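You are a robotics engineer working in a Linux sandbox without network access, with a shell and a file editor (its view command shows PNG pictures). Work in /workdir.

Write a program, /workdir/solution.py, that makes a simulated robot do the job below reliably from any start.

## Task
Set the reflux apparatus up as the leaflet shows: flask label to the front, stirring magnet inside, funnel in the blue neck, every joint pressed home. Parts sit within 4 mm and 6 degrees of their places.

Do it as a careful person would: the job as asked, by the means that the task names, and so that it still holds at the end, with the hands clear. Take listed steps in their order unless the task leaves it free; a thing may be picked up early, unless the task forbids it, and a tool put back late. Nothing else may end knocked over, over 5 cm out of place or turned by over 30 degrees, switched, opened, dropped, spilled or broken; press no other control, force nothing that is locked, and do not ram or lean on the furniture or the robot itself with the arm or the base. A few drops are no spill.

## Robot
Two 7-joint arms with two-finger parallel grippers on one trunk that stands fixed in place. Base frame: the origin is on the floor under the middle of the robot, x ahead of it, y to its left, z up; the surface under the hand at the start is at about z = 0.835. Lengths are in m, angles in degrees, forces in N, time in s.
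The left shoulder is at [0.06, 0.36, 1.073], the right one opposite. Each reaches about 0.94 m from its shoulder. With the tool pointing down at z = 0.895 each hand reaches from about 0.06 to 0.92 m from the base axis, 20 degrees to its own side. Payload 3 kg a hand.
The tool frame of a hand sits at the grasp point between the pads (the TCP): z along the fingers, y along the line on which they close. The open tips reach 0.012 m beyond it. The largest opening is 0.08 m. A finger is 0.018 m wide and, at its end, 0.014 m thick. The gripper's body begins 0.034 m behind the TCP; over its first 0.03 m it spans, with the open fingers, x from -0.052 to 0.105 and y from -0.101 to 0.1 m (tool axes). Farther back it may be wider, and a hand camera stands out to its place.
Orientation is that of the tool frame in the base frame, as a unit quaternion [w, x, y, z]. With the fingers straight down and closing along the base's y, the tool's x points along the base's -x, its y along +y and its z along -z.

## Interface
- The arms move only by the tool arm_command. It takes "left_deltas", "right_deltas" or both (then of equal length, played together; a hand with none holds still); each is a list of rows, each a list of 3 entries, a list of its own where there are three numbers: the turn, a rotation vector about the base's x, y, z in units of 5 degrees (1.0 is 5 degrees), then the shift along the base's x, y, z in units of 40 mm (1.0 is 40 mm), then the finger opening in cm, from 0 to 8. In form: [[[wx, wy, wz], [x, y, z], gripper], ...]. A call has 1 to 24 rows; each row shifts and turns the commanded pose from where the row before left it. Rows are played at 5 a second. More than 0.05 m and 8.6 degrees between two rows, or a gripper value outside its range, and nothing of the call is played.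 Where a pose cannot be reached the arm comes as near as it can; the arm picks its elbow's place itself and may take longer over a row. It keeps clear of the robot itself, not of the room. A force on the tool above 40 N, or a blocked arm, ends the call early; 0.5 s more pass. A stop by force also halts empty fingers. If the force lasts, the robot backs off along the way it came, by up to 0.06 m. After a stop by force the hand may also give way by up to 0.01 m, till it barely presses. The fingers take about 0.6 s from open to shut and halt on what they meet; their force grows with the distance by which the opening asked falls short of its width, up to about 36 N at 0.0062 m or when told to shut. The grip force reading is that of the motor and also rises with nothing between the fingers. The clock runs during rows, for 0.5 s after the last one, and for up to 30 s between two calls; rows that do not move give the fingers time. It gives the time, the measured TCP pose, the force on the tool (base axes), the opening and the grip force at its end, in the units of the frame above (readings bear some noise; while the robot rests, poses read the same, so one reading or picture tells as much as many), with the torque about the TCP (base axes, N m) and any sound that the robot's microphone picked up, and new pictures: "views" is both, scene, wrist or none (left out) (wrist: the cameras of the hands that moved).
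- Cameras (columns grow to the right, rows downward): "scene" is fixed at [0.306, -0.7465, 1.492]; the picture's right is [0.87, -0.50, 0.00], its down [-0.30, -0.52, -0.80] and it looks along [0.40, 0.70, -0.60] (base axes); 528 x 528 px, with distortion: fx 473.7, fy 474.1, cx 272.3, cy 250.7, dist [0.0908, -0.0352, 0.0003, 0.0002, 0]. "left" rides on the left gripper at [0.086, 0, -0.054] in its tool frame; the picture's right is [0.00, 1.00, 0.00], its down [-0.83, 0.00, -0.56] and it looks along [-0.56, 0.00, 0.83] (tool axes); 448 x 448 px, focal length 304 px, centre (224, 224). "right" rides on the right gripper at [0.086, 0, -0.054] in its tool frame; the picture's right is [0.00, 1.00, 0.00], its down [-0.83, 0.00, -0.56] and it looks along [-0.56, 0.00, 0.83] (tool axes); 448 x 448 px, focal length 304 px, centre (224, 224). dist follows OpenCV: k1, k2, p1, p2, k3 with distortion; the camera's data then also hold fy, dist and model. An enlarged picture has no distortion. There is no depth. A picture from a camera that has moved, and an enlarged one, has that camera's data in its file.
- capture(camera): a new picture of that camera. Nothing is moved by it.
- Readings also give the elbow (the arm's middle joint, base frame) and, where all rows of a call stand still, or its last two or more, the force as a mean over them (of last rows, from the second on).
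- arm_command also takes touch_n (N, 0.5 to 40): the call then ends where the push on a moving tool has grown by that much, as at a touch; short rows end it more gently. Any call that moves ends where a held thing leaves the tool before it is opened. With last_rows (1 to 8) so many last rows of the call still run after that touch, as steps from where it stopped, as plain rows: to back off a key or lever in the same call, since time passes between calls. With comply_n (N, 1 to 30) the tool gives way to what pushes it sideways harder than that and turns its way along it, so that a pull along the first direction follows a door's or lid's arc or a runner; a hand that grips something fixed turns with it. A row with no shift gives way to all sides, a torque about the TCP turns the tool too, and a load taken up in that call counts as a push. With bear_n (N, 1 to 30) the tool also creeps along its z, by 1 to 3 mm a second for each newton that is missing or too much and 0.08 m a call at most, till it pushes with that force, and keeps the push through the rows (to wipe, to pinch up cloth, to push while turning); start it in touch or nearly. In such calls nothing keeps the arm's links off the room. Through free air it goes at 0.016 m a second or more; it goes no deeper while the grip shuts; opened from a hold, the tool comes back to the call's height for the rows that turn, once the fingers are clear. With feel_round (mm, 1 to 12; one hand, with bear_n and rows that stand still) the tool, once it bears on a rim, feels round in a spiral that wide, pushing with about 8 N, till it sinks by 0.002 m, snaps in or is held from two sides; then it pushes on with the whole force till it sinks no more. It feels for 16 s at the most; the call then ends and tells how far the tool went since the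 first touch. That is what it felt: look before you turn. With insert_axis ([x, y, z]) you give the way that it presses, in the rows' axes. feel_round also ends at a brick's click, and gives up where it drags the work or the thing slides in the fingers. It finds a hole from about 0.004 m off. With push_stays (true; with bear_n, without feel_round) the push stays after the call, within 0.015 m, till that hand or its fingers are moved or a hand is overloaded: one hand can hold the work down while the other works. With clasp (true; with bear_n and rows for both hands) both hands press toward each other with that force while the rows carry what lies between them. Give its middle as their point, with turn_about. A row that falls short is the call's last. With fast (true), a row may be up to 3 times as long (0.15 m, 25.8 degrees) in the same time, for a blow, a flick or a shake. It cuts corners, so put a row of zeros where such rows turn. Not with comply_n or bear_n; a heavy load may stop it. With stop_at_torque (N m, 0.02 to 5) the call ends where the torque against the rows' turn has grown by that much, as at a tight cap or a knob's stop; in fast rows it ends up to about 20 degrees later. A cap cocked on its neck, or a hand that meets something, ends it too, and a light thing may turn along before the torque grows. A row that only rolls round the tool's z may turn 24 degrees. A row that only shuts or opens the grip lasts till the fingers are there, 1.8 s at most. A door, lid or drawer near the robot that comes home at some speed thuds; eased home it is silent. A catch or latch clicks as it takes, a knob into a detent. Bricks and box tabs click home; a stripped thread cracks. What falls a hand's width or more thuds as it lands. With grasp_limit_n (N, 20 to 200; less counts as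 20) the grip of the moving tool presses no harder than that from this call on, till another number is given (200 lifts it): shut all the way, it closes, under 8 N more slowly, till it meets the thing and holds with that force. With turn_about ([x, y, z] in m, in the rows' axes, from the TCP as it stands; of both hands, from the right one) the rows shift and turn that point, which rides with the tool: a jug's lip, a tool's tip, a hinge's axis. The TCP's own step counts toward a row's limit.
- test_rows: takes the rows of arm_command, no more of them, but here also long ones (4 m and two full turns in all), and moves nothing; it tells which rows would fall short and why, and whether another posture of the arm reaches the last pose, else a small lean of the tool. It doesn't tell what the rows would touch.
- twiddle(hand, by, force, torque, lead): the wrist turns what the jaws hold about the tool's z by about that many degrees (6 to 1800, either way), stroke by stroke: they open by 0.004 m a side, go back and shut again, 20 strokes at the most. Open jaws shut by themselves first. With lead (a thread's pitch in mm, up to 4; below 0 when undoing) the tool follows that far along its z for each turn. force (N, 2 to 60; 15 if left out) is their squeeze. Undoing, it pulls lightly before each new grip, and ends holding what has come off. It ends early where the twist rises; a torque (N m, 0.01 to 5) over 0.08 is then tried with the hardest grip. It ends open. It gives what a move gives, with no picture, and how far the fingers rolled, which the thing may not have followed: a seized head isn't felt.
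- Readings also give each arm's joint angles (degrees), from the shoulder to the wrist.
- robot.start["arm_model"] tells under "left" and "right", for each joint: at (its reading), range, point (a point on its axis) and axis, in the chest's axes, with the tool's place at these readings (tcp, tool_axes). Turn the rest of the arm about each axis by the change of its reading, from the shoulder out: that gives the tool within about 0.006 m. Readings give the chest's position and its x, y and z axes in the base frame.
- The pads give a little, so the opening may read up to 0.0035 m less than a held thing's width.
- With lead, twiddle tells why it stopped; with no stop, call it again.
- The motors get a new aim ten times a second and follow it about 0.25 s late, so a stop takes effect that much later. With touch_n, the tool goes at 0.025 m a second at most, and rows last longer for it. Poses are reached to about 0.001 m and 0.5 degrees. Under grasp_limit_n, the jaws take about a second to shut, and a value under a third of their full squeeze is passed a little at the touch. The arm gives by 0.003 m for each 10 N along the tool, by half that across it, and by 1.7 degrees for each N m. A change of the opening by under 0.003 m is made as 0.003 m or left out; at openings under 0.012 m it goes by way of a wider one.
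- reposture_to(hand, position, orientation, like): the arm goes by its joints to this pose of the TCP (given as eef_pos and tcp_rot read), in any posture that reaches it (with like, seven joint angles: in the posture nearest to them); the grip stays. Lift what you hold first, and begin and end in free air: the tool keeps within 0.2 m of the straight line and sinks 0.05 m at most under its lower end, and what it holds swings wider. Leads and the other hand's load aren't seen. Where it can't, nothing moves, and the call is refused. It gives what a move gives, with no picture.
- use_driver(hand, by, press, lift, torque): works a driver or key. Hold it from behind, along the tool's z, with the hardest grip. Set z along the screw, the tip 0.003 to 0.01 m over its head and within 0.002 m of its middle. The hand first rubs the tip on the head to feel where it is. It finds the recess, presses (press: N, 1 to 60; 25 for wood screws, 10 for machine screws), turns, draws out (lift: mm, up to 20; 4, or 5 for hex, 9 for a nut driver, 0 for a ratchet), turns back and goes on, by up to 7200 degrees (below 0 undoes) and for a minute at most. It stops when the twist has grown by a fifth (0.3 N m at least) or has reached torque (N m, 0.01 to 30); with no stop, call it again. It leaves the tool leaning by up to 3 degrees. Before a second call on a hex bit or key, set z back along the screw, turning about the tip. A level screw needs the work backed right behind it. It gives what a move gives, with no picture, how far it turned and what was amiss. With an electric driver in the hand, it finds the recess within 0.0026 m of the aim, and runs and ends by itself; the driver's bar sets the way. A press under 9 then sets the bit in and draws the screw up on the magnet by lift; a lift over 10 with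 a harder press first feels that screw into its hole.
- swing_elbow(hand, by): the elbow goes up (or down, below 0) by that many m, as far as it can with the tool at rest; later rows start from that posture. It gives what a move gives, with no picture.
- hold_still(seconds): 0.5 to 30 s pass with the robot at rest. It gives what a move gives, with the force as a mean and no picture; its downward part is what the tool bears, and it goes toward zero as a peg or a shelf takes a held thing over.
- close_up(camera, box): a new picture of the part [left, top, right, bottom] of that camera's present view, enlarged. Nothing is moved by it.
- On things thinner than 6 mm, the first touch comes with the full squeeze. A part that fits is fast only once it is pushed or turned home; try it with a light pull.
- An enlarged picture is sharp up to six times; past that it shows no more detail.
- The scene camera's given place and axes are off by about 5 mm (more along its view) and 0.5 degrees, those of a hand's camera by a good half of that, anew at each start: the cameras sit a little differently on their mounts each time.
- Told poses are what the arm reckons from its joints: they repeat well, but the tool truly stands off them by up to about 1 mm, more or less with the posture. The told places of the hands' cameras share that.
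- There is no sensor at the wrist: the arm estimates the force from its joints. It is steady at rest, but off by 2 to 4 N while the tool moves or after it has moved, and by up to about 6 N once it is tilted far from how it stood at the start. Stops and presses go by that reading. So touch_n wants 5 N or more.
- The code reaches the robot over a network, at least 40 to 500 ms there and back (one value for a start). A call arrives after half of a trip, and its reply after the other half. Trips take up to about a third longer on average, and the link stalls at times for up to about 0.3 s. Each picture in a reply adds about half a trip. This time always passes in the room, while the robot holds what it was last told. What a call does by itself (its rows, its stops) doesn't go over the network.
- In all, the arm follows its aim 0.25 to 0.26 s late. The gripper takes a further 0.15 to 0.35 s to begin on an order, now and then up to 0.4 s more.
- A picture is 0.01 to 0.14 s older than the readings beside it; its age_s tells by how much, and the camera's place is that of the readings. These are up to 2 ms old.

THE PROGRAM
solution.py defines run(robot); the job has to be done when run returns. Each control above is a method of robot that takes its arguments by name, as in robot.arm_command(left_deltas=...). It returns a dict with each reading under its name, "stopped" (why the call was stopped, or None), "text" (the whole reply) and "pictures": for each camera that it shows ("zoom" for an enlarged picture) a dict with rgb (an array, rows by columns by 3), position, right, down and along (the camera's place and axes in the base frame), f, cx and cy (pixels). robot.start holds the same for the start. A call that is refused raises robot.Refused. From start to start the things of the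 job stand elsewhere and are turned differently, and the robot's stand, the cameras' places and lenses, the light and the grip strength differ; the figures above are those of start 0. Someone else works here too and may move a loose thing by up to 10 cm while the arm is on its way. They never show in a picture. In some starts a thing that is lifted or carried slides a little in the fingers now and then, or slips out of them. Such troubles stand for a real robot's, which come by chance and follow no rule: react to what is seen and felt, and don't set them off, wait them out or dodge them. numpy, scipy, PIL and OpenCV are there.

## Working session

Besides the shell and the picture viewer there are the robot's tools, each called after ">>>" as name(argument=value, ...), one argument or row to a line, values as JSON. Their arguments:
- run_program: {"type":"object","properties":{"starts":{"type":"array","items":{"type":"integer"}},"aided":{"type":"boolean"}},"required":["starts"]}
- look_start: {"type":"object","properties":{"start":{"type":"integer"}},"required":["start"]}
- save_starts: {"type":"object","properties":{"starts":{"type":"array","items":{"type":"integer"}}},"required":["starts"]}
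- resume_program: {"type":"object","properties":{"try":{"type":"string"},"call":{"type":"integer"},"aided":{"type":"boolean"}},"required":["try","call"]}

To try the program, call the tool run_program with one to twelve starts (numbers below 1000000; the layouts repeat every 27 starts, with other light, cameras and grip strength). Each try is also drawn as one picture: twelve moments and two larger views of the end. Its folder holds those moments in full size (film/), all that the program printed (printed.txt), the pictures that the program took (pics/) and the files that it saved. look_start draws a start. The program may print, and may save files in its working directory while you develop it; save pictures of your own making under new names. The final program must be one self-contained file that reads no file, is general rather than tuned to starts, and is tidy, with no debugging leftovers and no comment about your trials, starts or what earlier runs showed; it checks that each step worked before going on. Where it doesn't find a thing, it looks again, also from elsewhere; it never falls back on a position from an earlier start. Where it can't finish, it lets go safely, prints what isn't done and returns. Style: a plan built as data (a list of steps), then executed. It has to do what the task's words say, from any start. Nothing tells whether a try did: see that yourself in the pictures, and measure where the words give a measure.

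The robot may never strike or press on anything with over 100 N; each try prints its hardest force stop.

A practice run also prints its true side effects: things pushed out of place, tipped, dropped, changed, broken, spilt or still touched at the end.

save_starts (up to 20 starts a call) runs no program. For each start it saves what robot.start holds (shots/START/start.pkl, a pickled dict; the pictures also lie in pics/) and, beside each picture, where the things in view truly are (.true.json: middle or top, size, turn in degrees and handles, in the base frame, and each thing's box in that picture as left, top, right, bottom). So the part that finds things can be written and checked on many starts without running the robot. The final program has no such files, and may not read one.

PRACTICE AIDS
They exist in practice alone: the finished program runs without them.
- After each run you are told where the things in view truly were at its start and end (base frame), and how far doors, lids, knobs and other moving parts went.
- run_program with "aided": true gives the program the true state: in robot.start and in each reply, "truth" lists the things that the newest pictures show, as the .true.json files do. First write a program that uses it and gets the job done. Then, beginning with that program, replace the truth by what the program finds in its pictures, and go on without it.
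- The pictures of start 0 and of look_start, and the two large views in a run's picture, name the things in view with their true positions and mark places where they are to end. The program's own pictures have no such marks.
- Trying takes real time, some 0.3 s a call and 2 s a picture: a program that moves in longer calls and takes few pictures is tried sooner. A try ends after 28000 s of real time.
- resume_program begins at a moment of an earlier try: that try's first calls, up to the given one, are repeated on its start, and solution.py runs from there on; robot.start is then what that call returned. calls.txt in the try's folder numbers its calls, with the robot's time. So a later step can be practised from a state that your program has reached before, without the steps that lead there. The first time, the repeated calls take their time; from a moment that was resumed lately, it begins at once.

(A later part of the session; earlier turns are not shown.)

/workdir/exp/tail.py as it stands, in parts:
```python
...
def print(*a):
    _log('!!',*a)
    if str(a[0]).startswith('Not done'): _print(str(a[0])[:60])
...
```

View /tmp/s108b.png

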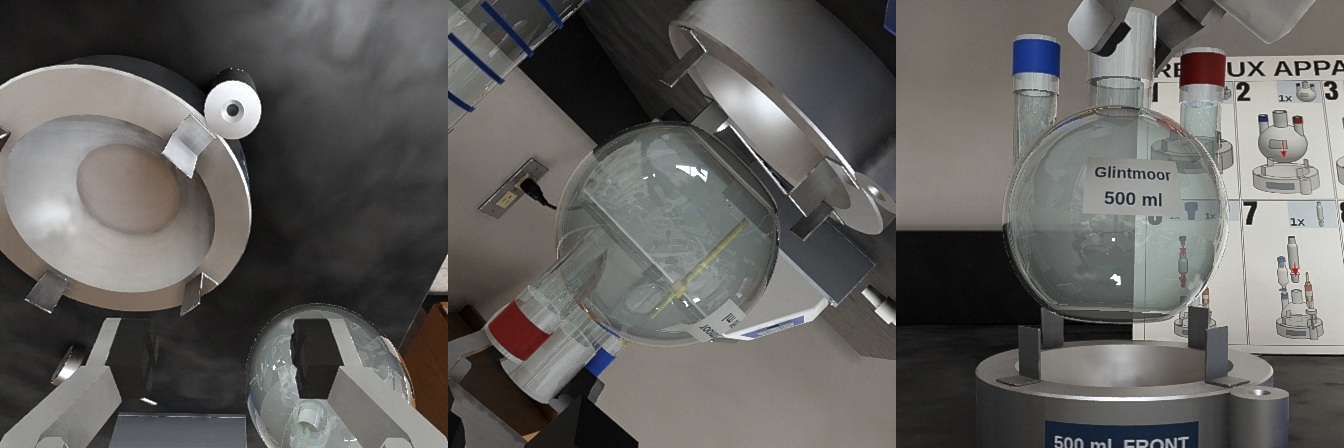

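```bash
cd /workdir; cmp solution.py final_049.py && cat > solution.py <<'E'
def run(robot):
    print(robot.start["right_eef_pos"])
    robot.arm_command(right_deltas=[[[0, 0, 0], [-0.5, -0.15, 0.2], 8]] * 12)
    r = robot.capture(camera="scene")
    for t in r.get("truth", []):
        print(t)
    robot.close_up(camera="scene", box=[120, 80, 400, 360])
E
grep -n "^PARK" -A3 src/*.py; grep -c . runs/048_start9*/printed.txt | head -3; grep -h "set_right" runs/04[78]_start*/printed.txt | cut -c1-110 | sed -E 's/[0-9.]+//g' | sort | uniq -c | sort -rn | head
```

```text
src/i_bench.py:5:PARK = {hand: frame(DOWN, (0.40, 0.42 * SIDE[hand], 1.2)) for hand in HANDS}
src/i_bench.py-6-STATIONS = {hand: [frame(turn(EZ, yaw) @ DOWN, (x, y, 1.14)) for x, y, yaw in stations] for hand, stations in (
src/i_bench.py-7-    ("right", [(0.56, -0.50, 0), (0.56, -0.22, 0), (0.69, -0.10, -90), (0.70, -0.36, -90), (0.70, -0.40, 0),
src/i_bench.py-8-               (0.70, -0.58, 90), (0.70, -0.30, 90), (0.69, -0.12, 20)]),
runs/048_start90/printed.txt:0
runs/048_start91/printed.txt:0
runs/048_start92/printed.txt:0
```

>>> resume_program(
  try="049_start109",
  call=1139,
  aided=true,
)

```text
start 109: the program ran to its end; ended at 2022 s after 3 calls; force stops 0; side effects: none; picture: runs/050_start109/film.png
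truly, at the start (base frame, m): heating block middle [0.792, -0.078, 0.864], turned -13.0 degrees; stirring magnet middle [0.626, -0.415, 0.868], turned -90.0 degrees; dial thermometer middle [0.905, 0.073, 0.852], turned 133.0 degrees; three-neck flask middle [0.736, 0.113, 0.884], turned -105.0 degrees; thermometer adaptor middle [0.674, -0.134, 0.845], turned 19.0 degrees; rubber sleeve middle [0.622, -0.356, 0.872], turned -97.0 degrees; stem thermometer middle [0.776, 0.251, 0.925], turned -90.0 degrees; dropping funnel middle [0.725, -0.192, 0.904], turned -80.0 degrees; funnel stopper middle [0.783, -0.193, 0.847], turned 74.0 degrees; coil condenser middle [0.826, -0.413, 0.848], turned 142.0 degrees; drying tube middle [0.851, -0.189, 0.847], turned -66.0 degrees; vented bung middle [0.852, -0.27, 0.845], turned -5.0 degrees; bench balance tare key middle [0.703, 0.471, 0.939], slid to -0.0 (shut 0.0, open 0.002); leaflet middle [1.014, -0.28, 0.968], turned -90.0 degrees
truly, at the end (base frame, m): heating block middle [0.681, -0.064, 0.864], turned -89.0 degrees; stirring magnet middle [0.682, -0.065, 0.851], turned 107.0 degrees; dial thermometer middle [0.625, -0.117, 0.886], turned 153.0 degrees; three-neck flask middle [0.682, -0.064, 0.911], turned -90.0 degrees; thermometer adaptor middle [0.682, -0.102, 0.968], turned -109.0 degrees; rubber sleeve middle [0.682, -0.102, 0.992], turned 77.0 degrees; stem thermometer middle [0.682, -0.102, 0.96], turned -51.0 degrees; dropping funnel middle [0.679, -0.026, 1.014], turned -90.0 degrees; funnel stopper middle [0.682, -0.026, 1.08], turned 145.0 degrees; coil condenser middle [0.691, -0.065, 1.035], turned -92.0 degrees; drying tube middle [0.682, -0.064, 1.143], turned -124.0 degrees; vented bung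 middle [0.682, -0.064, 1.189], turned -88.0 degrees; bench balance tare key middle [0.703, 0.471, 0.939], slid to -0.0 (shut 0.0, open 0.002)
truly, parts that move: bench balance tare key slides from 0 (shut) to 2 (open) mm: -0 at the start, -0 to -0 on the way, -0 at the end; spares drawer slides from 0 (shut) to 350 (open) mm: 0 at the start, 0 to 0 on the way, 0 at the end; weighing drawer slides from 0 (shut) to 350 (open) mm: 0 at the start, 0 to 0 on the way, 0 at the end
[0.3994, -0.4199, 1.2007]
{'name': 'heating block', 'centre': [0.681, -0.064, 0.864], 'size': [0.131, 0.135, 0.058], 'yaw': -89.0, 'tilt': 0, 'foot_top_z': [0.835, 0.893]}
{'name': 'stirring magnet', 'centre': [0.682, -0.065, 0.851], 'size': [0.019, 0.01, 0.01], 'yaw': 107.0, 'tilt': 0, 'foot_top_z': [0.846, 0.856]}
{'name': 'dial thermometer', 'centre': [0.625, -0.117, 0.886], 'size': [0.032, 0.032, 0.094], 'yaw': 153.0, 'tilt': 1, 'foot_top_z': [0.839, 0.933]}
{'name': 'three-neck flask', 'centre': [0.682, -0.064, 0.911], 'size': [0.1, 0.1, 0.135], 'yaw': -90.0, 'tilt': 0, 'foot_top_z': [0.843, 0.978]}
{'name': 'thermometer adaptor', 'centre': [0.682, -0.102, 0.968], 'size': [0.019, 0.019, 0.047], 'yaw': -109.0, 'tilt': 0, 'foot_top_z': [0.944, 0.991]}
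{'name': 'rubber sleeve', 'centre': [0.682, -0.102, 0.992], 'size': [0.019, 0.019, 0.018], 'yaw': 77.0, 'tilt': 0, 'foot_top_z': [0.983, 1.001]}
{'name': 'stem thermometer', 'centre': [0.682, -0.102, 0.96], 'size': [0.012, 0.014, 0.173], 'yaw': -51.0, 'tilt': 0, 'foot_top_z': [0.873, 1.046]}
{'name': 'dropping funnel', 'centre': [0.679, -0.026, 1.014], 'size': [0.03, 0.035, 0.139], 'yaw': -90.0, 'tilt': 0, 'foot_top_z': [0.944, 1.083]}
{'name': 'funnel stopper', 'centre': [0.682, -0.026, 1.08], 'size': [0.024, 0.024, 0.035], 'yaw': 145.0, 'tilt': 0, 'foot_top_z': [1.062, 1.097]}
{'name': 'coil condenser', 'centre': [0.691, -0.065, 1.035], 'size': [0.03, 0.048, 0.167], 'yaw': -92.0, 'tilt': 0, 'foot_top_z': [0.951, 1.118]}
{'name': 'drying tube', 'centre': [0.682, -0.064, 1.143], 'size': [0.024, 0.024, 0.091], 'yaw': -124.0, 'tilt': 0, 'foot_top_z': [1.097, 1.188]}
{'name': 'vented bung', 'centre': [0.682, -0.064, 1.189], 'size': [0.021, 0.021, 0.043], 'yaw': -88.0, 'tilt': 0, 'foot_top_z': [1.167, 1.21]}
{'name': 'bench balance tare key', 'centre': [0.703, 0.471, 0.939], 'handles': [[0.702, 0.471, 0.94]], 'moves': 'slides', 'axis': [0.88, 0.0, -0.47], 'now': -0.0, 'shut_open': [0.0, 0.002]}
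```

```bash
cd /workdir && cp final_049.py solution.py && ls -t runs | head -2
```

```text
050_start109
049_start108
```

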